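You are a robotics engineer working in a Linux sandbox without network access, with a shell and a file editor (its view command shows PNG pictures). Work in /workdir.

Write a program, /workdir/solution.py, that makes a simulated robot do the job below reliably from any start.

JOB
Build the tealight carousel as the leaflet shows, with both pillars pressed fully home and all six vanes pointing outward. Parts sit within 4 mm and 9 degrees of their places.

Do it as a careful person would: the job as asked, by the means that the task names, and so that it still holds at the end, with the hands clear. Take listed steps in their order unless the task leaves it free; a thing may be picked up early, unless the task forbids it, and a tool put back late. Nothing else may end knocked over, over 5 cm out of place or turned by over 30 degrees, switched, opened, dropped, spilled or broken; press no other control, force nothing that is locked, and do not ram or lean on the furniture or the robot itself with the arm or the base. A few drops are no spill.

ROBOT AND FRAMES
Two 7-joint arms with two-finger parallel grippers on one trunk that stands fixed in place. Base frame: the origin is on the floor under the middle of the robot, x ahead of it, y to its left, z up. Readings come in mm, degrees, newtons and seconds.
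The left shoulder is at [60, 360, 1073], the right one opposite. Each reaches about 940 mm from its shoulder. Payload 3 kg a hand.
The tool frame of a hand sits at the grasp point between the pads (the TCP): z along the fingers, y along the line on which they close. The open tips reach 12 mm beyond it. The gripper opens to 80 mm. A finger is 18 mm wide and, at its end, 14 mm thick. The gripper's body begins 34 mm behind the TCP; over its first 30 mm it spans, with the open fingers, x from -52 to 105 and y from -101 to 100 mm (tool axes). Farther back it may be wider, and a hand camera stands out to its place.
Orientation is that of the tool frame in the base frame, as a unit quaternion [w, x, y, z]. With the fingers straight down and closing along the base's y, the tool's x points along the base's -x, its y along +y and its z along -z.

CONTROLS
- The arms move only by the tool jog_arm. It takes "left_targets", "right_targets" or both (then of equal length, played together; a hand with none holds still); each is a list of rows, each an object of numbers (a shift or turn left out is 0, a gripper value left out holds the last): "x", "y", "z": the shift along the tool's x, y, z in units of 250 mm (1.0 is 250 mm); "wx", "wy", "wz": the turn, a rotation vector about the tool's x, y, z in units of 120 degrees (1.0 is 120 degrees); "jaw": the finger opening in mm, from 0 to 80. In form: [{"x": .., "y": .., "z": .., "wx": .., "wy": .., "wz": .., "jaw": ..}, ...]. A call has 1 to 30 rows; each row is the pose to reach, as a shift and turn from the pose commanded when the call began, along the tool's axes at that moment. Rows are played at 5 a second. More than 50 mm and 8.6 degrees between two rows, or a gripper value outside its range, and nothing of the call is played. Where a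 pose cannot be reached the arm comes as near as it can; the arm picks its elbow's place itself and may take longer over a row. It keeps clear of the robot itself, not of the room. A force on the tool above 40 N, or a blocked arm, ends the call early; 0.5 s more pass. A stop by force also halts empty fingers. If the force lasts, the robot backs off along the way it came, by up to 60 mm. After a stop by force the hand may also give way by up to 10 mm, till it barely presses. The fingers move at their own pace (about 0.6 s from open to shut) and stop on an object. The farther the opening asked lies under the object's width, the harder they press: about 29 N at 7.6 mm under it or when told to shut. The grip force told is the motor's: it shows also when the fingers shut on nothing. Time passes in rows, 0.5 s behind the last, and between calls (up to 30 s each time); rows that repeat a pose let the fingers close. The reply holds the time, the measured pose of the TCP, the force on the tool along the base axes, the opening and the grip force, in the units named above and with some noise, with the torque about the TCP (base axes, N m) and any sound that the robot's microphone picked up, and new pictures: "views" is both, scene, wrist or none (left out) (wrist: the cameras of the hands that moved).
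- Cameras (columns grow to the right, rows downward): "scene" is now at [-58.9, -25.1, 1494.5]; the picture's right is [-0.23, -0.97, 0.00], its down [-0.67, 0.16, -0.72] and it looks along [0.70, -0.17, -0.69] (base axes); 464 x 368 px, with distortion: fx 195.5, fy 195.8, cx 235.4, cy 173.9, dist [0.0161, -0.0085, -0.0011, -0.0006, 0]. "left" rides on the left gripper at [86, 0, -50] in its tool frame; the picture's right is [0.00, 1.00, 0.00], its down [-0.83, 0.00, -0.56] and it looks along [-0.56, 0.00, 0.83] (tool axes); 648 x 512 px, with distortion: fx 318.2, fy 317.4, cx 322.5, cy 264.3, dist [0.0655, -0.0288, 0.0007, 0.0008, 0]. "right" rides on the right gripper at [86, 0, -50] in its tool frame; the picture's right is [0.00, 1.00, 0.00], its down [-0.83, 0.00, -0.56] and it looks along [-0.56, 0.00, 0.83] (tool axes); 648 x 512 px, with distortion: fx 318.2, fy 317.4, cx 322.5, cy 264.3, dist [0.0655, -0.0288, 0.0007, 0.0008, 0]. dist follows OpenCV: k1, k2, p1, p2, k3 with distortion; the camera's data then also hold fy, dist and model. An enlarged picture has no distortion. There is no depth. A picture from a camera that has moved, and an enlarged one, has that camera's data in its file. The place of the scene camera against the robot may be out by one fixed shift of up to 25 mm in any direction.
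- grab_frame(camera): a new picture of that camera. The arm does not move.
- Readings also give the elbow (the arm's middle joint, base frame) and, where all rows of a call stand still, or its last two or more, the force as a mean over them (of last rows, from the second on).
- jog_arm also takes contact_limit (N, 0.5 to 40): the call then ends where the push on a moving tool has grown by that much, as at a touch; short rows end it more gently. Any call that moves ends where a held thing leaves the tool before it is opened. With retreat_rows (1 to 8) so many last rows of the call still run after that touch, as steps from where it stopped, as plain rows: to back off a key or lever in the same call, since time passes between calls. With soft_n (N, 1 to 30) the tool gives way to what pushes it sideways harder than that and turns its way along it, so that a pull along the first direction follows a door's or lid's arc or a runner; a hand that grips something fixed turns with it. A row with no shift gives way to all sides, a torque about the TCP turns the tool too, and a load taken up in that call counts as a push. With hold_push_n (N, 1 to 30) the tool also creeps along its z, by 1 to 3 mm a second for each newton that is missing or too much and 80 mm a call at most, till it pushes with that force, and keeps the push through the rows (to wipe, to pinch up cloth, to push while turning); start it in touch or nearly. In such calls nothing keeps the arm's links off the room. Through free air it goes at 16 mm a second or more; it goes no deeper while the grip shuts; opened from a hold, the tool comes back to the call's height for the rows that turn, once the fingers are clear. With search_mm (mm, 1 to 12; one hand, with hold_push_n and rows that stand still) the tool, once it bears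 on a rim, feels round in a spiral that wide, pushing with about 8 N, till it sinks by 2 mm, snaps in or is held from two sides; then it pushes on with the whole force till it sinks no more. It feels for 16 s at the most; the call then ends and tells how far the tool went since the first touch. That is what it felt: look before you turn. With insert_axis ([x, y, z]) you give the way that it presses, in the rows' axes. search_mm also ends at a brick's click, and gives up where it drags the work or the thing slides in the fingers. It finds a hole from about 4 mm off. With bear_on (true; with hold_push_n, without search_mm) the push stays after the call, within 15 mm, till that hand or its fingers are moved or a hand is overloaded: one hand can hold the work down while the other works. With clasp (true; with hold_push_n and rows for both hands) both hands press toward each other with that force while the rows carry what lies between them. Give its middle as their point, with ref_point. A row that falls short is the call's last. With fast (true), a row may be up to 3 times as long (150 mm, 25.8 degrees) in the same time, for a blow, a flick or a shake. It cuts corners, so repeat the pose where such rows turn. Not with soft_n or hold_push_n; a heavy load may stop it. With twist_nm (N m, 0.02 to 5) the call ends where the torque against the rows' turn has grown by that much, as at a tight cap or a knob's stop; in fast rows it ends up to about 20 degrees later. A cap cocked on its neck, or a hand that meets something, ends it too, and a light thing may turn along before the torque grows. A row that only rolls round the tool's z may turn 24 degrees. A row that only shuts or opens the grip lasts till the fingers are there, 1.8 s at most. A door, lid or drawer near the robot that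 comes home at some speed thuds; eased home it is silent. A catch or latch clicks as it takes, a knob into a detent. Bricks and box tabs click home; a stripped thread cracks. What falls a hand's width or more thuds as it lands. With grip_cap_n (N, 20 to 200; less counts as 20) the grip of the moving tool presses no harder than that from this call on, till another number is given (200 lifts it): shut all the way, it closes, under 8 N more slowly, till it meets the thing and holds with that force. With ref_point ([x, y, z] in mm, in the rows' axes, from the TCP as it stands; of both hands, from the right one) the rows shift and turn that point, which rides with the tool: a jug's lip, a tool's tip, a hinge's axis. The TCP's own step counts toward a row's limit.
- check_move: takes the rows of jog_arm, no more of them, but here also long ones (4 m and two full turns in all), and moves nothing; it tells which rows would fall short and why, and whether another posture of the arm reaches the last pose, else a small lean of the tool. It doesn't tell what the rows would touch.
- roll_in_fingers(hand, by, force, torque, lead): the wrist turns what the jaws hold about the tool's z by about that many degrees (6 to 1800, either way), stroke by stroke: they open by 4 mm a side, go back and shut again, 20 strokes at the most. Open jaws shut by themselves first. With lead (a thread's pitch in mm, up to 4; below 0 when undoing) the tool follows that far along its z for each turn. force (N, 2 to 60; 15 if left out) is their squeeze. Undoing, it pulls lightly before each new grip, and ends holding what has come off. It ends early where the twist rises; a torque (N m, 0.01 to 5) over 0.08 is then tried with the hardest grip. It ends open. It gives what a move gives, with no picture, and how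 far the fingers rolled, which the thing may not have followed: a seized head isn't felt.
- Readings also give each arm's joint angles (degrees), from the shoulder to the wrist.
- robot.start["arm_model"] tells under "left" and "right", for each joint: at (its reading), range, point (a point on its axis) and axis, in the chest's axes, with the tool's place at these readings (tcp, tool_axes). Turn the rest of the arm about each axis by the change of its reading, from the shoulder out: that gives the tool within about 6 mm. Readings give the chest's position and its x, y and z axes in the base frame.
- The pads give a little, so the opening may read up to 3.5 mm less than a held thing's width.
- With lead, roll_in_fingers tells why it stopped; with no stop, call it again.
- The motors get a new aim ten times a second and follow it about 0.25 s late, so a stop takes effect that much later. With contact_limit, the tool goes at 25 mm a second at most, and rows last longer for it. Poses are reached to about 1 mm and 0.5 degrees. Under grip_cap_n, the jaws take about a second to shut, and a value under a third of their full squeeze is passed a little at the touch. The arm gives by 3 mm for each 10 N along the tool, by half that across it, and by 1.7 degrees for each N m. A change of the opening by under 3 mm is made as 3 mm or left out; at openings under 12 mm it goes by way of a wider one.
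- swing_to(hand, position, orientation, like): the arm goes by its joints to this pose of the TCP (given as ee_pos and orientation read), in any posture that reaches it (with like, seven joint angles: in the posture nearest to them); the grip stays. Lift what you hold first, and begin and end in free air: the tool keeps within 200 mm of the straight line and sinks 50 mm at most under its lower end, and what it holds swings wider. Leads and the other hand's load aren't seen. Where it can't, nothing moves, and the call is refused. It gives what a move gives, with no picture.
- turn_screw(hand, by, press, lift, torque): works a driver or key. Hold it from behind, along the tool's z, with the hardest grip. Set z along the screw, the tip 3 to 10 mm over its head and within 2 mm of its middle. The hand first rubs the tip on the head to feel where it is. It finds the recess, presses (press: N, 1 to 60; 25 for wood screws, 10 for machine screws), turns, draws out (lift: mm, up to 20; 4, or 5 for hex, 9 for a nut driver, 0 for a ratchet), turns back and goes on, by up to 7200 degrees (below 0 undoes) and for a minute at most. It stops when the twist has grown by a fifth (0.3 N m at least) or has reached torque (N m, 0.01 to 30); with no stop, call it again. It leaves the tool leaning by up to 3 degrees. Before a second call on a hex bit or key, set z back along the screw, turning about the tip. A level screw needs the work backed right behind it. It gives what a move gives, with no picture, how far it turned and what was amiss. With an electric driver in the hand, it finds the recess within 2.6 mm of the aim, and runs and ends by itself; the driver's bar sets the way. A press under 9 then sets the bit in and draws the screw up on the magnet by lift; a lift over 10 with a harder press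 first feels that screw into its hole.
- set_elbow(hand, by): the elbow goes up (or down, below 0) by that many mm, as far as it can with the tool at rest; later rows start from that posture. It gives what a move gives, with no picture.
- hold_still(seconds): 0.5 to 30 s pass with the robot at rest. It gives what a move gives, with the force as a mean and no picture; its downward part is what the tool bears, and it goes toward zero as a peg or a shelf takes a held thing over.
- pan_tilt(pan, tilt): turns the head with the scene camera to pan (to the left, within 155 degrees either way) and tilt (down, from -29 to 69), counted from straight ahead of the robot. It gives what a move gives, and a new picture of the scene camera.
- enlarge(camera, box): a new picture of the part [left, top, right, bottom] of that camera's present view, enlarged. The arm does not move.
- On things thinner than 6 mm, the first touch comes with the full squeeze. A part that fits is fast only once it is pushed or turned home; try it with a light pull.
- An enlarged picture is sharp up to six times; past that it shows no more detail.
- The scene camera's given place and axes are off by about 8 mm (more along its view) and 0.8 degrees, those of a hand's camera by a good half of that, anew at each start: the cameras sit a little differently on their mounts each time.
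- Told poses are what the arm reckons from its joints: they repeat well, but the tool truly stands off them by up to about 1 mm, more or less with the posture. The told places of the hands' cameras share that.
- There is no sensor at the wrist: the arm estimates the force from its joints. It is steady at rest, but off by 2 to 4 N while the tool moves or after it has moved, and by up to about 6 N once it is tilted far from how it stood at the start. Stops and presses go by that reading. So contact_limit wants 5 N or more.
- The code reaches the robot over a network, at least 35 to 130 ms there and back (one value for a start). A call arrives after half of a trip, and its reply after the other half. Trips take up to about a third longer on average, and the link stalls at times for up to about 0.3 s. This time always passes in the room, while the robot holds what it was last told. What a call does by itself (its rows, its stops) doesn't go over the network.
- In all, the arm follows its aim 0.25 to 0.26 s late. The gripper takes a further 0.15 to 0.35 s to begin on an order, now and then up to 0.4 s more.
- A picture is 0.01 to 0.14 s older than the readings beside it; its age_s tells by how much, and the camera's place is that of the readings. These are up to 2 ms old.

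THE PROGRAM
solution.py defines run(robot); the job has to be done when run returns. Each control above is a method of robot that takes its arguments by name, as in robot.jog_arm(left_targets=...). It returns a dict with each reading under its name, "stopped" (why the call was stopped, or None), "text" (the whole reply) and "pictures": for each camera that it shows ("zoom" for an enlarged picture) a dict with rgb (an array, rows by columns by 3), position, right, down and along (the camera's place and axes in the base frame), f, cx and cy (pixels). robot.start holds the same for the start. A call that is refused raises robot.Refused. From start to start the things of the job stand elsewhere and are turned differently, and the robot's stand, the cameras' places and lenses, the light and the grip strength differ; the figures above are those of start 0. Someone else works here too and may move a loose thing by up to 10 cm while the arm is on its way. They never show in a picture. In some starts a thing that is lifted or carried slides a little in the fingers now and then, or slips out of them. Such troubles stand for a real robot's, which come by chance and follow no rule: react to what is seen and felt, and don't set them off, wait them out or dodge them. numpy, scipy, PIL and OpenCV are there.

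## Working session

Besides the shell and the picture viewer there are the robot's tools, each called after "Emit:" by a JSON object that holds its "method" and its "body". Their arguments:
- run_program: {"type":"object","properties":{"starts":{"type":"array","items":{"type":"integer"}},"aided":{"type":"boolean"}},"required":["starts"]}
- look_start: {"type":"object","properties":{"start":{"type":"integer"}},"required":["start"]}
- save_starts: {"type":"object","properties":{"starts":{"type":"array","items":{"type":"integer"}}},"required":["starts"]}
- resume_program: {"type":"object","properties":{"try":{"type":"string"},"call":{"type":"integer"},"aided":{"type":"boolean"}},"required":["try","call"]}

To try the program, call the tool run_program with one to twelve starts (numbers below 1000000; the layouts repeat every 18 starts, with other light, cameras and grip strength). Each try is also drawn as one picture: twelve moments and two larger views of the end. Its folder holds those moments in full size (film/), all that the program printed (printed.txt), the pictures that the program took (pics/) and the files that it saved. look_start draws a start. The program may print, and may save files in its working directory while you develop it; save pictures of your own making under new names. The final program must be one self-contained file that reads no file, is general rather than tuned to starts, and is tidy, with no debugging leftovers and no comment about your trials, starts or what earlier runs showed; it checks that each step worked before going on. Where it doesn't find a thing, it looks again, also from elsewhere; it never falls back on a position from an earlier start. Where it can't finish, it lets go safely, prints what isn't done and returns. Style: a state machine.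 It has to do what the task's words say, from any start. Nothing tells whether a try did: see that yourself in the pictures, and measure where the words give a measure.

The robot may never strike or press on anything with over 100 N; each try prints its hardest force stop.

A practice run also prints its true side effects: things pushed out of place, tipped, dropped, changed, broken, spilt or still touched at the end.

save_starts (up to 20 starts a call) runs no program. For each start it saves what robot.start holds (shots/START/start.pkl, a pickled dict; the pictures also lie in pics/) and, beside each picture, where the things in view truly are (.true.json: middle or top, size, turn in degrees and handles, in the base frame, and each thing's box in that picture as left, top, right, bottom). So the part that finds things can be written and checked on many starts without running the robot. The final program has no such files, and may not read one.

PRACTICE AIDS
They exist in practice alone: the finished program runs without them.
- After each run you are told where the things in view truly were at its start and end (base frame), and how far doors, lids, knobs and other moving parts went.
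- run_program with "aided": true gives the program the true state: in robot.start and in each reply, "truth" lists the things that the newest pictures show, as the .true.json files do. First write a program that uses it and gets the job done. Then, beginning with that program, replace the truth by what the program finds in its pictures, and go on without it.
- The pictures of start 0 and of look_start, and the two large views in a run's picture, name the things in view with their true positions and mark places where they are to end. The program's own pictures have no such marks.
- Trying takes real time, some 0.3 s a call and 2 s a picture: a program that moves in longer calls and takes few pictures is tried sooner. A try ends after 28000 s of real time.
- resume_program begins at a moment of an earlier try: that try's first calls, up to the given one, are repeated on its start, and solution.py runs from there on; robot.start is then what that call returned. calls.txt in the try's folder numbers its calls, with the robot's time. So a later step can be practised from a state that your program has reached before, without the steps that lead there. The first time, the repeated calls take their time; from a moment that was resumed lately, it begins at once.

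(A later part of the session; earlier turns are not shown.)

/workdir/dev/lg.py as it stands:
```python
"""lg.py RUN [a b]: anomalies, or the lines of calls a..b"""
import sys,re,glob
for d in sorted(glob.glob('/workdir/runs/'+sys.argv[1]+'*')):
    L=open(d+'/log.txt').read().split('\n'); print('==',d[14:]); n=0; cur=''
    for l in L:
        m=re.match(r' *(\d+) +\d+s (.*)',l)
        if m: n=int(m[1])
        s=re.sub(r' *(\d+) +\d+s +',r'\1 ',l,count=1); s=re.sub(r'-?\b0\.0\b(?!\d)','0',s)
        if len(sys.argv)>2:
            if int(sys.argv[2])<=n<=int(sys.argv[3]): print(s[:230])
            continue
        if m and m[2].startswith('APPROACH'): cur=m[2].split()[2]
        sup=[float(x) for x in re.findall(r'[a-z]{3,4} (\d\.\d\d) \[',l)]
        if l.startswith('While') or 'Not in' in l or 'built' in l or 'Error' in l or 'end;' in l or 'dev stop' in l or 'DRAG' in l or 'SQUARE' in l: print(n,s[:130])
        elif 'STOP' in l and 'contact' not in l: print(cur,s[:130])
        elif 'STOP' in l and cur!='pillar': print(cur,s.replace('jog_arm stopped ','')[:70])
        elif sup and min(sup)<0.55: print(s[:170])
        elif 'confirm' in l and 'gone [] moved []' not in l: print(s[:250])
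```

Emit:
{"method": "run_program", "body": {"starts": [11,16,6,12,10,7]}}

```text
start 11: the program ran to its end; ended at 1211 s after 790 calls; force stops 0; side effects: none; picture: runs/021_start11/film.png
truly, at the start (base frame, mm): carousel base middle [800.0, -245.0, 755.0], turned -90.0 degrees; scented tealight middle [656.0, -325.0, 748.0], turned 38.0 degrees; scented tealight middle [573.0, -52.0, 748.0], turned -157.0 degrees; scented tealight middle [881.0, 82.0, 748.0], turned 137.0 degrees; scented tealight middle [658.0, -172.0, 748.0], turned -80.0 degrees; finial middle [555.0, -321.0, 753.0], turned 18.0 degrees; fir tree middle [642.0, 74.0, 772.0], turned -165.0 degrees; finial middle [810.0, -378.0, 753.0], turned 3.0 degrees; fir tree middle [638.0, -54.0, 772.0], turned 97.0 degrees; turntable middle [865.0, -25.0, 848.0], turned -90.0 degrees; cross beam middle [600.0, -245.0, 745.0], turned -90.0 degrees; rotor hub middle [709.0, -97.0, 760.0], turned -179.0 degrees; vane middle [602.0, -505.0, 750.0], turned -108.0 degrees; vane middle [756.0, -579.0, 750.0], turned 3.0 degrees; vane middle [724.0, -453.0, 764.0], turned -90.0 degrees; vane middle [776.0, -453.0, 764.0], turned -90.0 degrees
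truly, at the end (base frame, mm): carousel base middle [800.0, -245.0, 755.0], turned -90.0 degrees; scented tealight middle [862.0, -205.0, 772.0], turned 1.0 degrees; scented tealight middle [740.0, -205.0, 772.0], turned -147.0 degrees; scented tealight middle [862.0, -285.0, 772.0], turned -6.0 degrees; scented tealight middle [739.0, -285.0, 772.0], turned -99.0 degrees; finial middle [801.0, -316.0, 915.0], turned 70.0 degrees; fir tree middle [771.0, -245.0, 802.0], turned -142.0 degrees; finial middle [800.0, -173.0, 915.0], turned 6.0 degrees; fir tree middle [830.0, -244.0, 802.0], turned -171.0 degrees; turntable middle [800.0, -245.0, 849.0], turned 91.0 degrees; cross beam middle [801.0, -244.0, 897.0], turned -90.0 degrees; rotor hub middle [800.0, -244.0, 958.0], turned 152.0 degrees; vane middle [858.0, -275.0, 954.0], turned -28.0 degrees; vane middle [855.0, -210.0, 954.0], turned 32.0 degrees; vane middle [802.0, -310.0, 954.0], turned -88.0 degrees; vane middle [745.0, -279.0, 954.0], turned -148.0 degrees
129 While in state 'drag': the tealight is not where it was.
788 The carousel is built.
788 end; real 812 s, cpu 142 s, mishaps 1

start 16: the program ran to its end; ended at 1609 s after 1028 calls; force stops 0; side effects: none; picture: runs/021_start16/film.png
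truly, at the start (base frame, mm): carousel base middle [806.0, -274.0, 755.0], turned -89.0 degrees; scented tealight middle [591.0, -89.0, 748.0], turned 21.0 degrees; scented tealight middle [775.0, -116.0, 748.0], turned -105.0 degrees; scented tealight middle [718.0, 80.0, 748.0], turned -65.0 degrees; scented tealight middle [689.0, -124.0, 748.0], turned -167.0 degrees; finial middle [630.0, -8.0, 753.0], turned 128.0 degrees; fir tree middle [568.0, 6.0, 772.0], turned -14.0 degrees; finial middle [674.0, -474.0, 753.0], turned 87.0 degrees; fir tree middle [811.0, 72.0, 772.0], turned 109.0 degrees; turntable middle [865.0, -25.0, 848.0], turned -90.0 degrees; cross beam middle [588.0, -254.0, 745.0], turned -84.0 degrees; rotor hub middle [603.0, 75.0, 760.0], turned 87.0 degrees; vane middle [674.0, -220.0, 750.0], turned 69.0 degrees; vane middle [565.0, -324.0, 750.0], turned 86.0 degrees; vane middle [611.0, -492.0, 750.0], turned 100.0 degrees; vane middle [776.0, -454.0, 764.0], turned -90.0 degrees
truly, at the end (base frame, mm): carousel base middle [806.0, -274.0, 755.0], turned -89.0 degrees; scented tealight middle [746.0, -315.0, 772.0], turned -7.0 degrees; scented tealight middle [866.0, -233.0, 772.0], turned -133.0 degrees; scented tealight middle [745.0, -235.0, 772.0], turned -53.0 degrees; scented tealight middle [868.0, -313.0, 772.0], turned 117.0 degrees; finial middle [807.0, -346.0, 915.0], turned 174.0 degrees; fir tree middle [836.0, -274.0, 802.0], turned -124.0 degrees; finial middle [806.0, -202.0, 915.0], turned -164.0 degrees; fir tree middle [777.0, -275.0, 802.0], turned 66.0 degrees; turntable middle [806.0, -274.0, 849.0], turned 91.0 degrees; cross beam middle [807.0, -274.0, 897.0], turned -89.0 degrees; rotor hub middle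 [806.0, -274.0, 958.0], turned 28.0 degrees; vane middle [808.0, -209.0, 954.0], turned 88.0 degrees; vane middle [749.0, -305.0, 954.0], turned -152.0 degrees; vane middle [751.0, -240.0, 954.0], turned 148.0 degrees; vane middle [805.0, -339.0, 954.0], turned -92.0 degrees
492 While in state 'square_up': the right hand was held up: stopped in row 13 (right hand): the force on the tool changed by as much as was asked; the commanded pose now lies on the row's line, as far along as the tool got.
915 While in state 'spin': there is no way to turn the hub.
942 While in state 'spin': there is no way to turn the hub.
969 While in state 'spin': there is no way to turn the hub.
996 While in state 'spin': there is no way to turn the hub.
1025 The carousel is built.
1025 end; real 1051 s, cpu 180 s, mishaps 5

start 6: the program ran to its end; ended at 602 s after 377 calls; force stops 0; side effects: none; picture: runs/021_start6/film.png
truly, at the start (base frame, mm): carousel base middle [811.0, -263.0, 755.0], turned -91.0 degrees; scented tealight middle [668.0, -266.0, 748.0], turned -57.0 degrees; scented tealight middle [599.0, 112.0, 748.0], turned 157.0 degrees; scented tealight middle [646.0, -79.0, 748.0], turned -17.0 degrees; scented tealight middle [649.0, -195.0, 748.0], turned -76.0 degrees; finial middle [737.0, -104.0, 753.0], turned -166.0 degrees; fir tree middle [909.0, 101.0, 772.0], turned 63.0 degrees; finial middle [562.0, -49.0, 753.0], turned 53.0 degrees; fir tree middle [748.0, 69.0, 772.0], turned 39.0 degrees; turntable middle [859.0, -107.0, 833.0], turned 131.0 degrees; cross beam middle [595.0, -241.0, 745.0], turned -88.0 degrees; rotor hub middle [612.0, 34.0, 760.0], turned -174.0 degrees; vane middle [620.0, -454.0, 764.0], turned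 -90.0 degrees; vane middle [671.0, -509.0, 750.0], turned -103.0 degrees; vane middle [724.0, -454.0, 764.0], turned -90.0 degrees; vane middle [636.0, -367.0, 750.0], turned -30.0 degrees
truly, at the end (base frame, mm): carousel base middle [811.0, -263.0, 755.0], turned -91.0 degrees; scented tealight middle [871.0, -305.0, 772.0], turned -85.0 degrees; scented tealight middle [751.0, -222.0, 772.0], turned 118.0 degrees; scented tealight middle [749.0, -302.0, 772.0], turned -68.0 degrees; scented tealight middle [873.0, -225.0, 772.0], turned 174.0 degrees; finial middle [737.0, -104.0, 753.0], turned -166.0 degrees; fir tree middle [918.0, 103.0, 772.0], turned 51.0 degrees; finial middle [562.0, -49.0, 753.0], turned 53.0 degrees; fir tree middle [841.0, -264.0, 802.0], turned -136.0 degrees; turntable middle [811.0, -263.0, 849.0], turned 89.0 degrees; cross beam middle [595.0, -241.0, 745.0], turned -88.0 degrees; rotor hub middle [612.0, 34.0, 760.0], turned -174.0 degrees; vane middle [620.0, -454.0, 764.0], turned -90.0 degrees; vane middle [671.0, -509.0, 750.0], turned -103.0 degrees; vane middle [724.0, -454.0, 764.0], turned -90.0 degrees; vane middle [636.0, -367.0, 750.0], turned -30.0 degrees
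215 While in state 'grasp': the tree doesn't lie in the fingers as it should.
242 While in state 'choose': there is no way to get at a tree.
269 While in state 'choose': there is no way to get at a tree.
296 While in state 'choose': there is no way to get at a tree.
323 While in state 'choose': there is no way to get at a tree.
350 While in state 'choose': there is no way to get at a tree.
377 While in state 'choose': there is no way to get at a tree.
377 end; real 404 s, cpu 90 s, mishaps 7

start 12: the program ran to its end; ended at 1631 s after 1187 calls; force stops 0; side effects: tc vane is still touched; picture: runs/021_start12/film.png
truly, at the start (base frame, mm): carousel base middle [823.0, -162.0, 755.0], turned -90.0 degrees; scented tealight middle [625.0, -18.0, 748.0], turned -69.0 degrees; scented tealight middle [769.0, -23.0, 748.0], turned -171.0 degrees; scented tealight middle [580.0, 137.0, 748.0], turned -23.0 degrees; scented tealight middle [668.0, -125.0, 748.0], turned -79.0 degrees; finial middle [617.0, -525.0, 753.0], turned 46.0 degrees; fir tree middle [609.0, 41.0, 772.0], turned -90.0 degrees; finial middle [729.0, -297.0, 753.0], turned 176.0 degrees; fir tree middle [777.0, 67.0, 772.0], turned -14.0 degrees; turntable middle [930.0, 140.0, 833.0], turned -100.0 degrees; cross beam middle [589.0, -196.0, 745.0], turned -85.0 degrees; rotor hub middle [662.0, 108.0, 760.0], turned 92.0 degrees; vane middle [620.0, -403.0, 764.0], turned -90.0 degrees; vane middle [672.0, -403.0, 764.0], turned -90.0 degrees; vane middle [724.0, -403.0, 764.0], turned -90.0 degrees; vane middle [571.0, -281.0, 750.0], turned 74.0 degrees
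truly, at the end (base frame, mm): carousel base middle [823.0, -162.0, 755.0], turned -90.0 degrees; scented tealight middle [885.0, -122.0, 772.0], turned 84.0 degrees; scented tealight middle [763.0, -122.0, 772.0], turned -173.0 degrees; scented tealight middle [762.0, -202.0, 772.0], turned -57.0 degrees; scented tealight middle [884.0, -202.0, 772.0], turned -175.0 degrees; finial middle [824.0, -90.0, 915.0], turned -172.0 degrees; fir tree middle [793.0, -161.0, 802.0], turned 33.0 degrees; finial middle [823.0, -234.0, 915.0], turned -166.0 degrees; fir tree middle [853.0, -162.0, 802.0], turned -164.0 degrees; turntable middle [823.0, -161.0, 849.0], turned 89.0 degrees; cross beam middle [824.0, -161.0, 897.0], turned 90.0 degrees; rotor hub middle [824.0, -160.0, 958.0], turned 29.0 degrees; vane middle [884.0, -188.0, 995.0], turned -30.0 degrees; vane middle [672.0, -403.0, 764.0], turned -90.0 degrees; vane middle [724.0, -403.0, 764.0], turned -90.0 degrees; vane middle [881.0, -128.0, 952.0], turned 29.0 degrees
154 While in state 'grasp': the right hand has lost its load.
300 While in state 'insert': the tealight won't go in.
402 While in state 'insert': the turntable won't go in.
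620 While in state 'insert': the tree won't go in.
927 While in state 'insert': the place for the hub is not where it was.
970 While in state 'release': the hub doesn't sit right.
1185 While in state 'insert': the vane won't go in.
1185 end; real 1151 s, cpu 197 s, mishaps 7

start 10: the program ran to its end; ended at 1396 s after 880 calls; force stops 1, the hardest at 60 N; side effects: tc vane is still touched; picture: runs/021_start10/film.png
truly, at the start (base frame, mm): carousel base middle [800.0, -245.0, 755.0], turned -90.0 degrees; scented tealight middle [835.0, -92.0, 748.0], turned -179.0 degrees; scented tealight middle [610.0, -64.0, 748.0], turned 151.0 degrees; scented tealight middle [732.0, 81.0, 748.0], turned -6.0 degrees; scented tealight middle [594.0, -370.0, 748.0], turned 10.0 degrees; finial middle [773.0, -368.0, 753.0], turned 64.0 degrees; fir tree middle [672.0, -98.0, 772.0], turned 117.0 degrees; finial middle [714.0, -375.0, 753.0], turned 80.0 degrees; fir tree middle [812.0, 47.0, 772.0], turned -4.0 degrees; turntable middle [931.0, 49.0, 845.0], turned 15.0 degrees; cross beam middle [638.0, -236.0, 745.0], turned -101.0 degrees; rotor hub middle [644.0, 71.0, 760.0], turned -20.0 degrees; vane middle [618.0, -572.0, 750.0], turned -119.0 degrees; vane middle [672.0, -453.0, 764.0], turned -90.0 degrees; vane middle [724.0, -453.0, 764.0], turned -90.0 degrees; vane middle [776.0, -453.0, 764.0], turned -90.0 degrees
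truly, at the end (base frame, mm): carousel base middle [799.0, -243.0, 755.0], turned -91.0 degrees; scented tealight middle [861.0, -204.0, 772.0], turned 141.0 degrees; scented tealight middle [859.0, -285.0, 772.0], turned 1.0 degrees; scented tealight middle [739.0, -202.0, 772.0], turned 26.0 degrees; scented tealight middle [738.0, -281.0, 772.0], turned -24.0 degrees; finial middle [798.0, -170.0, 915.0], turned 38.0 degrees; fir tree middle [920.0, -241.0, 752.0], turned 168.0 degrees; finial middle [795.0, -314.0, 916.0], turned 78.0 degrees; fir tree middle [876.0, -61.0, 751.0], turned 170.0 degrees; turntable middle [797.0, -243.0, 849.0], turned 90.0 degrees; cross beam middle [796.0, -243.0, 897.0], turned -91.0 degrees; rotor hub middle [794.0, -241.0, 958.0], turned 92.0 degrees; vane middle [795.0, -186.0, 1033.0], turned 94.0 degrees; vane middle [672.0, -453.0, 764.0], turned -90.0 degrees; vane middle [724.0, -453.0, 764.0], turned -90.0 degrees; vane middle [776.0, -453.0, 764.0], turned -90.0 degrees
161 While in state 'hand_over': the left arm was held up: stopped (left hand): the force on the tool passed its limit at 60 N (the readings are from after the stop); the commanded pose is now the measured one.
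294 While in state 'insert': the tree won't go in.
771 While in state 'insert': the right hand was held up: None.
798 While in state 'route': there is no way on for the vane.
825 While in state 'route': there is no way on for the vane.
852 While in state 'route': there is no way on for the vane.
879 While in state 'route': there is no way on for the vane.
879 end; real 983 s, cpu 161 s, mishaps 7

start 7: the program ran to its end; ended at 1371 s after 947 calls; force stops 0; side effects: none; picture: runs/021_start7/film.png
truly, at the start (base frame, mm): carousel base middle [814.0, -245.0, 755.0], turned -90.0 degrees; scented tealight middle [761.0, -99.0, 748.0], turned -173.0 degrees; scented tealight middle [645.0, -286.0, 748.0], turned 131.0 degrees; scented tealight middle [818.0, 60.0, 748.0], turned -51.0 degrees; scented tealight middle [669.0, -102.0, 748.0], turned -79.0 degrees; finial middle [637.0, -607.0, 753.0], turned 48.0 degrees; fir tree middle [627.0, 123.0, 772.0], turned -30.0 degrees; finial middle [631.0, -362.0, 753.0], turned 157.0 degrees; fir tree middle [716.0, 50.0, 772.0], turned 122.0 degrees; turntable middle [865.0, -25.0, 848.0], turned -90.0 degrees; cross beam middle [580.0, -223.0, 745.0], turned -87.0 degrees; rotor hub middle [609.0, -12.0, 760.0], turned -111.0 degrees; vane middle [620.0, -453.0, 764.0], turned -90.0 degrees; vane middle [672.0, -453.0, 764.0], turned -90.0 degrees; vane middle [724.0, -453.0, 764.0], turned -90.0 degrees; vane middle [774.0, -522.0, 750.0], turned -109.0 degrees
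truly, at the end (base frame, mm): carousel base middle [814.0, -245.0, 755.0], turned -90.0 degrees; scented tealight middle [753.0, -205.0, 772.0], turned 170.0 degrees; scented tealight middle [875.0, -205.0, 772.0], turned 27.0 degrees; scented tealight middle [753.0, -285.0, 772.0], turned -87.0 degrees; scented tealight middle [874.0, -285.0, 772.0], turned -170.0 degrees; finial middle [814.0, -172.0, 915.0], turned -123.0 degrees; fir tree middle [784.0, -247.0, 802.0], turned -27.0 degrees; finial middle [814.0, -316.0, 915.0], turned 180.0 degrees; fir tree middle [843.0, -242.0, 802.0], turned -38.0 degrees; turntable middle [814.0, -244.0, 849.0], turned 95.0 degrees; cross beam middle [814.0, -244.0, 897.0], turned -90.0 degrees; rotor hub middle [814.0, -244.0, 958.0], turned -171.0 degrees; vane middle [750.0, -254.0, 954.0], turned -171.0 degrees; vane middle [791.0, -304.0, 954.0], turned -111.0 degrees; vane middle [855.0, -295.0, 954.0], turned -51.0 degrees; vane middle [879.0, -233.0, 954.0], turned 9.0 degrees
35 While in state 'grasp': the left hand was held up: stopped in row 6 (left hand): the held thing left the tool; the commanded pose is now the measured one.
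36 While in state 'survey': the left hand has lost its load.
480 While in state 'approach': the hub is not where it was.
712 While in state 'insert': the vane won't go in.
892 While in state 'spin': there is no way to turn the hub.
919 While in state 'spin': there is no way to turn the hub.
946 While in state 'spin': there is no way to turn the hub.
946 end; real 925 s, cpu 161 s, mishaps 7
```

```bash
cd /workdir; python3 dev/lg.py 021_start10 140 175; python3 dev/lg.py 021_start10 | cut -c1-170 | sed -n 1,45p
```

```text
== 021_start10
142 m022 base 0.84 [0 -0.1 0 0 0 0] | teal 0.64 [0.1 0 -0.1 -0.1 0 0] misfit [0.3 8.4 0.2] drift [-0.1 0.1 -0.4]
143 slide right off [-0.1 -0.2 1.1 0.2 0 -0.3] F [-0.7 1.6 0.7] [-1.0 1.4 2.3]
148 m023 base 0.90 [0 0.3 0 0 0 -0.1] | teal 0.85 [0.3 0.3 0.1 -0.2 -0.4 0.3] misfit [0.2 0.4 0.4] drift [0 0.2 -0.5]
148 APPROACH left turntable cost 6.2 at [928.2 49.5 933.5] tilt 49 w 5.6 skew [-0.3 0 0] part tilt 0
153 m024 turn 0.98 [1.3 0 0.2 0 0.2 -0.1] drift 
158 m025 turn 0.99 [-0.3 0.1 -0.6 -0.1 0 0.1] drift 
158 HAND_OVER left cost 5.9 opening 5.4
161 STOP swing_to stopped (left hand): the force on the tool passed its limit at 60 N (the readings are from after the stop)
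While in state 'hand_over': the left arm was held up: stopped (left hand): the force on the tool passed its limit at 60 N (the readings are from after the stop); the commanded pose is now the measured one.
161 RECOVER 
161 SURVEY 
== 021_start10
turntable 161 STOP swing_to stopped (left hand): the force on the tool passed its limit at 60 N (the readings are from after the stop)
161 While in state 'hand_over': the left arm was held up: stopped (left hand): the force on the tool passed its limit at 60 N (the rea
194 m026 turn 0.30 [0.1 -0.1 -0.1 -0.1 0 -0.1] drift [0.1 0 0]
207 m028 base 0.96 [0.3 0.1 0 0 0 0] | turn 0.40 [-0.2 0.1 -0.4 0 -0.5 -0.1] misfit [31.5 47.8 10.9] drift [-0.1 0.1 -0.4]
215 m030 base 0.85 [0.1 0.1 0 0 0 0.1] | turn 0.54 [0 0 -0.1 0 0 0] misfit [0.6 24.2 0.2] drift [0.1 0.1 -0.1]
tree 262 STOP in row 7 (right hand): contact
tree 271 STOP in row 6 (right hand): contact
tree 284 STOP in row 6 (right hand): contact
tree 293 STOP in row 6 (right hand): contact
293 While in state 'insert': the tree won't go in.
587 587 SQUARE_UP 
619 search vane colour 0.79 edges 0.77 doubt 0.00 [965.9 -574.8 743.9] tilt 83
771 While in state 'insert': the right hand was held up: None.
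798 confirm: gone [('tree', '[770.0 -244.5 770.6]'), ('tree', '[829.2 -244.4 770.5]')] moved [('beam', '[-3.7 2.1 0.4 0.2 -0.8 -0.8]'), ('pillar', '[0.3 2.0 0.1 -0.1 -0.6
798 search tree colour 0.35 edges 0.85 doubt 0.12 [908.5 -268.8 757.5] tilt 102
798 search tree colour 0.29 edges 0.89 doubt 0.12 [846.4 -51.9 757.6] tilt 102
798 While in state 'route': there is no way on for the vane.
825 While in state 'route': there is no way on for the vane.
852 While in state 'route': there is no way on for the vane.
879 While in state 'route': there is no way on for the vane.
879 879 dev stop: mishaps
879 end; real 983 s, cpu 161 s, mishaps 7
```

View /workdir/runs/021_start10/film.png

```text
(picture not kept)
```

```bash
cd /workdir; python3 dev/lg.py 021_start10 735 772 | cut -c1-200; sed -n '157,162p;764,773p' runs/021_start10/calls.txt | cut -c1-420
```

```text
== 021_start10
742 m113 vane 0.98 [0.8 0.3 -0.6 -0.7 0.3 -0.3] drift [0.4 0 -0.2]
748 m114 vane 0.97 [0 -0.1 0 -0.1 -0.4 0] drift 
750 HAND_OVER left cost 4.9 opening 1.6
757 m115 vane 0.95 [0.5 0 -0.2 -0.1 0.1 0.1] drift [-0.3 -0.1 0.2]
763 m116 vane 0.99 [0.2 -0.4 -0.1 -0.1 0.1 -0.1] drift 
764 INSERT right cost 0.2 opening 6.1
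770 m117 hub 0.71 [-0.5 -0.8 0.2 1.7 -2.1 2.2] | vane 0.93 [-0.1 -0.1 0.2 -0.2 -0.1 0] misfit [4.4 37.6 3.6] drift [-0.4 0 -0.3]
771 slide right off [0.9 0.2 7.4 -0.2 -0.4 0] F [-0.8 1.6 0.6] [-2.1 2.5 9.7]
While in state 'insert': the right hand was held up: None.
771 RECOVER 
771 SURVEY 
157 258.1 s hold_still
158 258.2 s enlarge
159 261.2 s jog_arm
160 263.1 s swing_to
161 265.9 s swing_to
162 268.7 s swing_to
764 1212.2 s swing_to
765 1213.2 s swing_to
766 1215.7 s swing_to
767 1219.3 s swing_to
768 1220.5 s hold_still
769 1220.6 s enlarge
770 1220.8 s enlarge
771 1223.1 s jog_arm
772 1226.9 s swing_to
773 1228.0 s hold_still
```

```bash
cd /workdir; python3 dev/lg.py 021_start10 560 734 | grep -v "^[0-9]* slide" | cut -c1-190; ls runs/021_start10 | grep -v "^m[0-9]" | tr '\n' ' '
```

```text
== 021_start10
562 m088 hub 0.99 [1.2 0.1 0.5 -0.2 -0.1 -0.2] drift 
562 INSERT right cost 0.1 opening 15.1
569 m089 turn 0.97 [0 0 0 -0.2 0.1 -0.1] | hub 0.96 [0.1 0 0 0 0 -0.2] misfit [0.6 39.8 0.2] drift [-0.1 1.1 0]
573 m090 turn 0.93 [0 -0.1 0 0 0 -0.1] | hub 0.97 [0 0 0 0 0 -0.1] misfit [0.9 20.6 0.2] drift [-0.2 0.8 -0.2]
577 m091 turn 0.90 [0 -0.1 0 0 0 -0.1] | hub 0.97 [0 0 0 0 0 0] misfit [0 19.7 0.5] drift [-0.2 0.9 -0.1]
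583 m092 turn 0.75 [0 0.1 0 0 0 0] | hub 0.98 [-0.4 0.3 0.1 0 -0.1 0] misfit [0.2 -0.4 0.2] drift [0 0.8 -0.1]
583 APPROACH right vane cost 15.7 at [891.9 -558.6 756.0] tilt 34 w 1.8 skew [11.4 0 46.9] part tilt 82
587 m093 vane 1.00 [-0.6 0.4 0.6 0.7 0.7 -0.1] drift 
587 SQUARE_UP 
591 SURVEY 
619 confirm: gone [] moved []
619 search vane colour 0.79 edges 0.77 doubt 0.00 [965.9 -574.8 743.9] tilt 83
619 parts 20 seated 14 top 739.6 [794.8 -25.1 739.6]
619 APPROACH right vane cost 11.3 at [893.9 -559.7 760.0] tilt 35 w 1.8 skew [13.5 0 18.9] part tilt 83
623 m094 vane 1.00 [0.5 -0.1 -0.2 -0.2 -0.6 0.8] drift 
628 m095 vane 1.00 [1.8 0.1 0.5 0.1 -0.5 0] drift 
628 HAND_OVER right cost 7.6 opening 1.6
637 m096 vane 0.99 [0 -0.6 -0.5 0 -0.3 -0.1] drift [0.7 0.2 0.2]
643 m097 vane 1.00 [0 0.1 0.3 -0.1 0.2 0] drift 
644 INSERT left cost 2.9 opening 12.2
652 m098 hub 1.00 [-0.9 2.6 0.4 -1.0 -0.8 0.9] | vane 0.97 [-0.3 0 0.4 0 -0.1 0.1] misfit [3.3 38.1 1.5] drift [0.6 -0.4 0.1]
656 m099 hub 0.97 [0.2 -0.1 -0.2 0 0 0] | vane 0.99 [0 0 0 0 0 0] misfit [1.1 16.9 0.5] drift [0.6 -0.3 -0.1]
660 m100 hub 0.95 [-0.1 0 0.1 0 0 0] | vane 0.98 [0 0 0 0 0 0] misfit [0.3 17.0 0.4] drift [0.6 -0.3 0.1]
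666 m101 hub 0.98 [-0.1 -0.6 0 -2.2 -0.4 0.1] | vane 0.96 [-0.3 0.7 0.1 -4.5 -0.3 0.2] misfit [0.3 0.6 2.4] drift [0.6 -0.3 0.1]
666 APPROACH right vane cost 9.4 at [835.2 -503.6 756.3] tilt 2 w 12.8 skew [-6.0 0 -1.3] part tilt 83
670 m102 vane 0.99 [0.9 -0.1 -0.2 1.0 0.3 0.7] drift 
675 m103 vane 0.98 [-0.5 0 -0.1 1.8 -0.5 -0.2] drift 
675 HAND_OVER right cost 9.3 opening 12.2
680 REFUSED swing_to it found no way there; nothing moved {'position': [670.25, -90.17, 1082.11], 'orientation': [-0.54, 0.64, 0.49, 0.24], 'like': [2.62, 26.81, 5.62, 94.99, 70.15, 84.87, 8
687 m104 vane 0.99 [0.1 0.2 0.9 -1.8 -3.1 0.2] drift [0.5 -0.3 -0.1]
693 m105 vane 0.99 [-0.1 -0.1 -0.1 0.1 -0.1 0.3] drift 
694 HAND_OVER left cost 5.0 opening 1.6
700 m106 vane 0.99 [1.2 0 -0.8 -0.1 -0.4 0] drift [-0.2 0 0.4]
706 m107 vane 0.98 [0.4 0.1 -0.3 -0.1 0 0.2] drift 
707 INSERT right cost 0.3 opening 6.3
714 m108 hub 0.91 [-0.5 -0.3 -0.2 0.2 -0.1 0.6] | vane 0.98 [-0.2 0 0.5 -0.3 -0.3 -0.1] misfit [2.5 37.5 0.6] drift [-0.3 0 -0.6]
718 m109 hub 0.90 [0.1 0.2 -0.1 -0.1 0 -0.2] | vane 0.99 [-0.2 0 0.2 -0.1 0 0.1] misfit [1.3 17.5 0.2] drift [-0.3 0.3 -0.6]
724 m110 hub 0.92 [0.6 0.2 -0.1 0.3 0.9 0] | vane 0.99 [1.3 0.9 0.4 -1.2 2.9 -0.3] misfit [0.1 0.6 2.5] drift [-0.2 0.1 -0.7]
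724 APPROACH right vane cost 9.4 at [634.1 -549.3 755.0] tilt 18 w 12.8 skew [-5.3 0 -2.3] part tilt 82
729 m111 vane 1.00 [0.8 -0.2 0.1 0.2 0.4 -0.1] drift 
734 m112 vane 0.99 [-0.8 -0.1 -0.8 -0.2 0 0.5] drift 
734 HAND_OVER right cost 9.2 opening 12.3
calls.txt cp027.pkl cp054.pkl cp059.pkl cp087.pkl cp113.pkl cp148.pkl cp221.pkl cp239.pkl cp340.pkl cp353.pkl cp382.pkl cp408.pkl cp417.pkl cp443.pkl cp451.pkl cp492.pkl cp520.pkl cp525.pkl cp550.pkl cp583.pkl cp619.pkl cp666.pkl cp724.pkl film film.png log.txt pics printed.txt solution.py sv027.pkl sv188.pkl sv324.pkl sv619.pkl sv798.pkl sv825.pkl sv852.pkl sv879.pkl 
```

View /workdir/runs/021_start10/m117.jpg

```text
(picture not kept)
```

```bash
cd /workdir; cat > dev/mont.py <<'EOF'
"""mont.py RUN out w m1 m2 ..: montage of overlays"""
import sys,cv2,numpy as np
run,w=sys.argv[1],int(sys.argv[2]); ims=[]
for m in sys.argv[3:]:
    side=m[-1] if m[-1] in 'ab' else ''
    im=cv2.imread(f'/workdir/runs/{run}/m{int(m.rstrip("ab")):03d}.jpg')
    parts=[im[:,i:i+648] for i in range(0,im.shape[1],648)]
    ims+=[cv2.resize(p,(w,w*512//648),interpolation=cv2.INTER_AREA) for i,p in enumerate(parts) if not side or i=='ab'.index(side)]
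n=max(1,1300//w)
while len(ims)%n and len(ims)>n: ims.append(0*ims[0])
cv2.imwrite('/workdir/dev/mont.png',np.vstack([np.hstack(ims[i:i+n]) for i in range(0,len(ims),n)]))
EOF
python3 dev/mont.py 021_start10 320 110 112 113 114 115 116; sed -n '724,770p' runs/021_start10/calls.txt | awk '{printf "%s:%s:%s ", $1, $2, substr($4,1,3)}'
```

```text
724:1141.8:enl 725:1144.8:jog 726:1146.9:swi 727:1148.7:swi 728:1149.8:hol 729:1149.9:enl 730:1154.1:jog 731:1156.0:jog 732:1158.0:jog 733:1159.1:hol 734:1159.3:enl 735:1162.2:jog 736:1164.7:swi 737:1165.8:swi 738:1170.2:swi 739:1172.5:swi 740:1173.6:hol 741:1173.8:enl 742:1173.9:enl 743:1177.4:jog 744:1179.0:jog 745:1180.8:jog 746:1183.1:jog 747:1184.2:hol 748:1184.4:enl 749:1185.8:swi 750:1188.6:swi 751:1191.4:jog 752:1194.1:swi 753:1196.5:swi 754:1197.4:swi 755:1198.6:hol 756:1198.7:enl 757:1198.8:enl 758:1202.3:jog 759:1204.1:jog 760:1206.0:jog 761:1208.2:jog 762:1209.3:hol 763:1209.5:enl 764:1212.2:swi 765:1213.2:swi 766:1215.7:swi 767:1219.3:swi 768:1220.5:hol 769:1220.6:enl 770:1220.8:enl 
```

View /workdir/dev/mont.png

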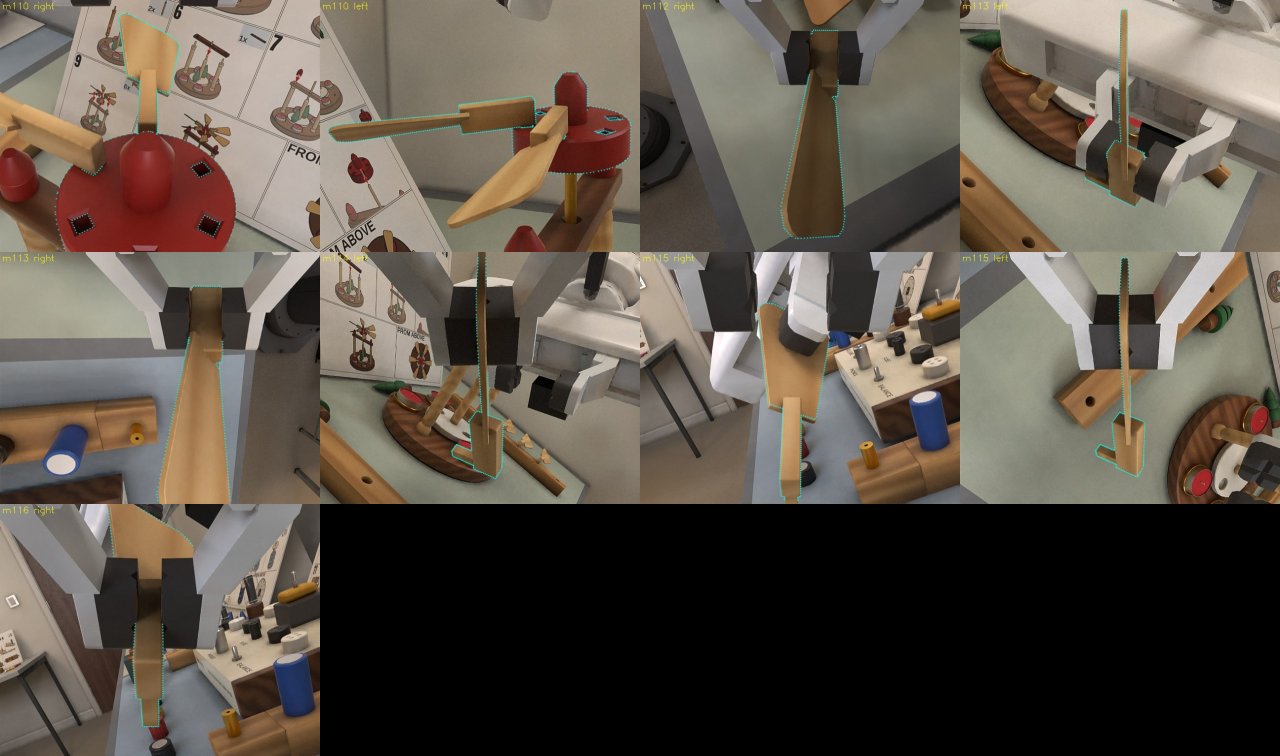

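```bash
cd /workdir; python3 dev/lg.py 021_start10 239 340 | grep -v "confirm\|parts\|SURVEY\|RECOVER" | cut -c1-170; python3 dev/mont.py 021_start10 430 38 39 40
```

```text
== 021_start10
239 slide left off [-0.4 -0.2 -2.0 0 0 0] F [0.5 0.8 0.3] [0.9 1.3 -2.2]
239 APPROACH right tree cost 1.5 at [671.5 -101.9 780.5] tilt 30 w 21.0 skew [0 0 0] part tilt 0
246 m035 tree 0.92 [-0.6 -0.6 0.5 -0.7 0.1 0.6] drift 
251 m036 tree 0.80 [0.3 0 0.5 0.1 0.9 0] drift 
251 INSERT right cost 0.8 opening 19.9
257 m037 turn 0.79 [-0.1 0 -0.1 0 0 1.1] | tree 0.87 [1.3 0 2.6 -0.1 -2.3 0] misfit [2.1 28.4 2.2] drift [-0.4 0.2 -0.5]
261 m038 turn 0.82 [-0.2 0.2 -0.2 0 0 -0.1] | tree 0.87 [0 0 0.1 0 0 0] misfit [0.3 10.3 0.4] drift [-0.5 0.2 -0.6]
262 STOP jog_arm stopped in row 7 (right hand): contact
262 slide right off [0.3 0.2 6.5 -0.1 0.1 -0.4] F [-0.6 2.3 -0.8] [-0.2 2.2 -0.1]
266 m039 turn 0.85 [0.3 -0.2 0.1 -0.1 -1.2 1.9] | tree 0.89 [0.1 0 0 0 -0.2 0] misfit [1.3 10.6 1.1] drift [-0.4 0.1 -0.5]
270 m040 turn 0.80 [0.1 0.2 -0.1 0.1 -0.2 -0.1] | tree 0.88 [0 0 0 0 -0.1 0] misfit [0 9.9 0.3] drift [-0.4 0.3 -0.5]
271 STOP jog_arm stopped in row 6 (right hand): contact
271 slide right off [-0.3 0.3 7.0 -0.2 0 0] F [-0.2 2.3 -0.5] [-0.8 2.3 0.6]
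275 m041 turn 0.81 [0.1 -0.1 0 -0.1 0.1 -0.8] | tree 0.87 [0.1 0 -0.1 0 0 0] misfit [1.4 9.8 0.2] drift [-0.4 0.1 -0.6]
279 m042 turn 0.82 [0 0.1 -0.1 -0.1 0 -0.9] | tree 0.86 [-0.1 0 0.1 0 -0.1 0] misfit [0.5 9.9 0.6] drift [-0.4 0.3 -0.6]
283 m043 turn 0.80 [0 0 0 0 0 0.3] | tree 0.85 [0 0 0 0 0 0] misfit [1.1 9.9 0.3] drift [-0.4 0.3 -0.6]
284 STOP jog_arm stopped in row 6 (right hand): contact
284 slide right off [-0.5 0.3 7.2 -0.1 0 -0.1] F [-0.6 2.3 -0.6] [-0.5 2.2 1.6]
288 m044 turn 0.83 [0.2 -0.2 0.1 -0.1 -0.1 0.1] | tree 0.84 [-0.3 0 0.1 -0.1 1.0 0] misfit [1.3 9.4 1.2] drift [-0.3 0.2 -0.5]
289 slide right off [0.6 -0.6 0.4 0.2 0.1 -0.3] F [-0.3 2.6 -0.5] [-0.2 1.5 -0.8]
292 m045 turn 0.81 [0.1 0.1 0 0 0 0.4] | tree 0.83 [0 0 0 0 0 0] misfit [0.5 10.3 0.2] drift [-0.3 0.3 -0.5]
293 STOP jog_arm stopped in row 6 (right hand): contact
293 slide right off [-0.4 -0.1 7.1 0.1 -0.3 -0.1] F [-0.4 1.2 -0.9] [-1.1 0.6 0.7]
While in state 'insert': the tree won't go in.
324 INSERT right cost 0.8 opening 19.8
330 m046 turn 0.98 [0.2 0.2 0.1 0 0 0.1] | tree 0.86 [0 0 0.1 0.1 0 0] misfit [1.1 31.0 0.2] drift [-0.4 0.3 -0.5]
334 m047 turn 0.97 [0.1 0 -0.1 0 0 0.1] | tree 0.86 [-0.1 0 0 -0.1 0.2 0] misfit [0.4 10.4 0.1] drift [-0.5 0.3 -0.5]
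335 slide right off [0.1 -0.2 0.9 0 0 -0.1] F [-0.1 1.0 0] [-0.7 1.3 3.0]
340 m048 turn 0.96 [-0.1 0.3 0.2 1.1 -0.1 -0.2] | tree 0.96 [0 0 0.4 0.8 0.2 -0.1] misfit [0.4 0.6 0.4] drift [-0.4 0.2 -0.5]
340 SPIN 
```

```bash
cd /workdir; python3 dev/mont.py 021_start10 648 40 47
```

```text
(no output)
```

View /workdir/dev/mont.png

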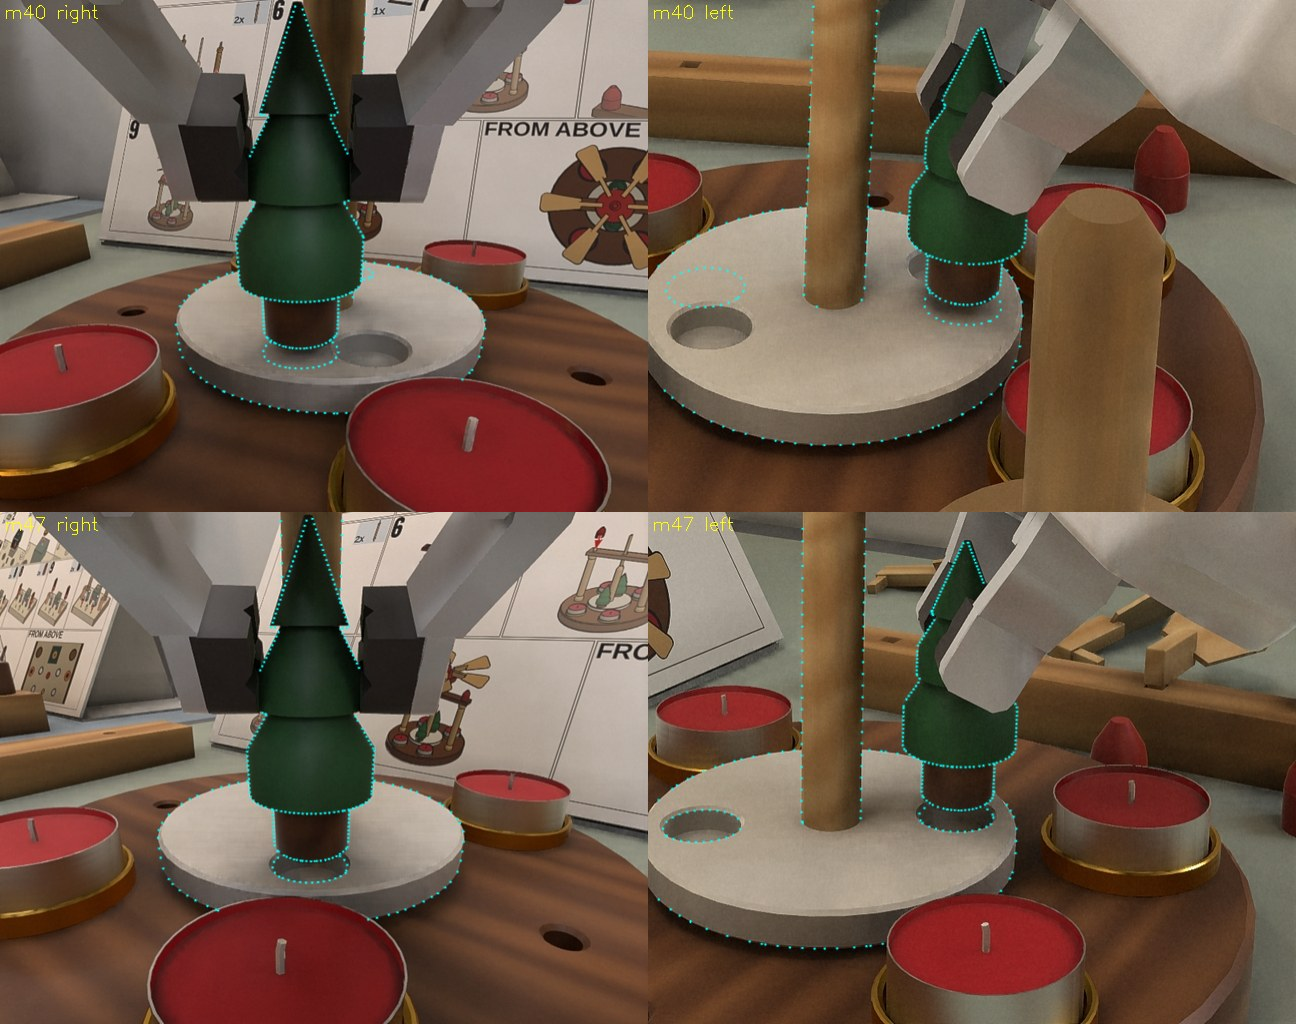

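```bash
cd /workdir; python3 dev/lg.py 021_start10 188 238 | grep -v "parts\|SURVEY\|RECOVER\|slide" | cut -c1-150; python3 dev/lg.py 021_start12 140 300 | grep -v "parts\|SURVEY\|RECOVER" | sed -n '1,14p;30,70p' | cut -c1-160
```

```text
== 021_start10
188 confirm: gone [] moved []
188 HAND_OVER left cost 6.0 opening 5.5
194 m026 turn 0.30 [0.1 -0.1 -0.1 -0.1 0 -0.1] drift [0.1 0 0]
200 m027 turn 0.59 [0 0.1 -0.1 0 0.1 -0.1] drift 
201 INSERT right cost 2.4 opening 5.1
207 m028 base 0.96 [0.3 0.1 0 0 0 0] | turn 0.40 [-0.2 0.1 -0.4 0 -0.5 -0.1] misfit [31.5 47.8 10.9] drift [-0.1 0.1 -0.4]
211 m029 base 0.90 [0.1 -0.1 0 0 0 0] | turn 0.58 [0.2 0 -0.1 0 0 0] misfit [8.2 26.4 5.4] drift [0 0 -0.1]
215 m030 base 0.85 [0.1 0.1 0 0 0 0.1] | turn 0.54 [0 0 -0.1 0 0 0] misfit [0.6 24.2 0.2] drift [0.1 0.1 -0.1]
221 m031 base 0.91 [0.2 -0.3 0 0 0 0] | turn 0.87 [0.2 -0.5 1.1 0.2 -0.8 0] misfit [0.6 0.2 0.5] drift [-0.4 0.4 -0.3]
221 APPROACH left tree cost 5.0 at [811.8 49.6 780.9] tilt 20 w 21.0 skew [0 0 0] part tilt 0
226 m032 tree 1.00 [0.1 0.3 0.1 -0.7 -0.5 -0.5] drift 
231 m033 tree 0.90 [0.3 0.1 0.1 0.1 1.4 0.1] drift 
231 PUT_DOWN left cost 6.4 opening 19.9
236 m034 tree 0.85 [0.1 0 -0.1 0 -0.1 0] drift 
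== 021_start12
141 m023 teal 0.80 [0.7 0.1 -0.6 -0.2 -0.5 0.1] drift 
141 PUT_DOWN right cost 6.9 opening 36.4
144 m024 teal 0.79 [0.3 0 -0.3 -0.2 -0.1 0.1] drift 
145 STOP jog_arm stopped in row 12 (right hand): contact
145 slide right off [0.3 0 4.6 -0.2 0.1 0.1] F [1.6 -0.9 0.3] [1.0 -0.3 1.6]
147 APPROACH right tealight cost 1.7 at [684.0 -238.3 763.9] tilt 20 w 38.0 skew [0 0 0] part tilt 0
151 m025 teal 0.78 [-1.1 2.7 -0.3 -0.5 -1.0 -0.4] drift 
154 STOP jog_arm stopped in row 6 (right hand): the held thing left the tool
While in state 'grasp': the right hand has lost its load.
181 confirm: gone [] moved []
181 search tealight colour 0.84 edges 0.66 doubt 0.00 [678.2 -230.7 741.1] tilt 1
181 APPROACH right tealight cost 1.8 at [679.5 -226.6 760.0] tilt 31 w 38.0 skew [0 0 0] part tilt 1
185 m026 teal 0.89 [0 0.6 0.6 0.5 -0.2 -0.2] drift 
237 slide right off [0.6 0.8 0.3 0.4 0.4 -0.2] F [0.1 0.6 -0.3] [-0.1 2.9 -0.5]
242 m037 base 0.83 [-0.2 0.3 -0.1 0 0 0.1] | teal 0.89 [-0.8 -1.0 0.5 0 -0.3 0.1] misfit [0.3 0.1 0.4] drift [-0.6 -1.9 1.0]
242 APPROACH right tealight cost 1.4 at [668.5 -127.8 760.7] tilt 21 w 38.0 skew [0 0 0] part tilt 1
248 m038 teal 0.80 [0 0.7 1.4 3.9 0.2 0.5] drift 
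248 APPROACH right tealight cost 1.3 at [669.2 -127.2 761.4] tilt 20 w 38.0 skew [0 0 0] part tilt 0
252 m039 teal 0.78 [-0.1 -0.2 0.4 -0.1 0 0] drift 
257 m040 teal 0.52 [0.2 0.1 0 -0.1 -3.3 0] drift 
257 INSERT right cost 0.8 opening 36.7
263 m041 base 0.73 [1.0 -0.1 0 0 0 0] | teal 0.55 [1.0 0 -1.5 -0.1 2.3 0] misfit [3.4 30.1 2.2] drift [-0.5 0.1 -0.7]
267 m042 base 0.63 [0.1 -0.4 0.1 0 0 0.1] | teal 0.60 [-0.2 -0.1 0.1 0 0 0] misfit [3.8 10.9 2.3] drift [-0.4 0 -0.4]
268 slide right off [0.7 0.1 1.9 -0.2 0.1 0.1] F [-0.4 -0.7 1.5] [-1.9 -0.7 4.3]
271 m043 base 0.67 [-0.2 0 0.1 0 0 0] | teal 0.61 [-0.5 0.2 1.2 0 1.6 0] misfit [1.3 9.4 1.6] drift [-0.1 0.1 -0.3]
275 m044 base 0.65 [-0.1 -0.2 0 0 0 0] | teal 0.54 [-0.6 0.1 1.0 0.1 0.7 0] misfit [0.9 8.1 0.8] drift [-0.3 0 -0.3]
276 STOP jog_arm stopped in row 5 (right hand): contact
276 slide right off [0.7 0.1 8.8 0.1 0.3 0] F [-0.2 0.3 4.6] [-0.7 -0.5 1.7]
277 slide right off [0.8 0.2 -0.5 0.1 0.3 0] F [-0.7 -0.5 1.7] [-0.7 -0.3 1.3]
280 m045 base 0.58 [-0.1 0 0 0 0 0] | teal 0.56 [-0.5 0 0.4 0.2 -0.1 -0.1] misfit [1.6 7.7 0.2] drift [-0.1 -0.3 0.6]
284 m046 base 0.64 [0 0 0.1 0 0 0] | teal 0.56 [-0.2 -0.1 0.2 0.1 0 0] misfit [0.6 8.5 0.5] drift [-0.2 -0.3 0.5]
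285 STOP jog_arm stopped in row 5 (right hand): contact
285 slide right off [1.0 0 8.2 0 -0.2 0.1] F [-1.7 -0.7 0.3] [-1.8 -1.5 1.3]
289 m047 base 0.60 [-0.2 0.2 -0.1 0 0 -0.1] | teal 0.55 [0 0 0 0.1 -0.1 0] misfit [0.5 8.1 0.3] drift [-0.3 -0.2 0.2]
290 STOP jog_arm stopped in row 5 (right hand): contact
290 slide right off [-0.1 -0.3 8.1 0 0.1 0.3] F [-1.0 -1.0 0.6] [-1.3 -1.8 1.5]
294 m048 base 0.58 [0.2 0 0 0 0 -0.1] | teal 0.57 [-0.2 0 0.1 0 -0.2 0] misfit [0.7 8.1 0.1] drift [-0.3 -0.3 0.3]
298 m049 base 0.58 [-0.1 0.1 0 0 0 0] | teal 0.57 [0 0 0 0 0 0] misfit [0.4 8.0 0.2] drift [0 -0.2 0.4]
299 STOP jog_arm stopped in row 5 (right hand): contact
299 slide right off [0.6 -0.4 8.0 0.3 -0.6 -0.1] F [-0.8 -0.7 0] [-1.1 -0.9 0.4]
300 slide right off [-0.9 -0.6 -1.0 -0.2 0.4 -0.2] F [-1.1 -0.9 0.4] [-1.1 -1.1 1.0]
While in state 'insert': the tealight won't go in.
```

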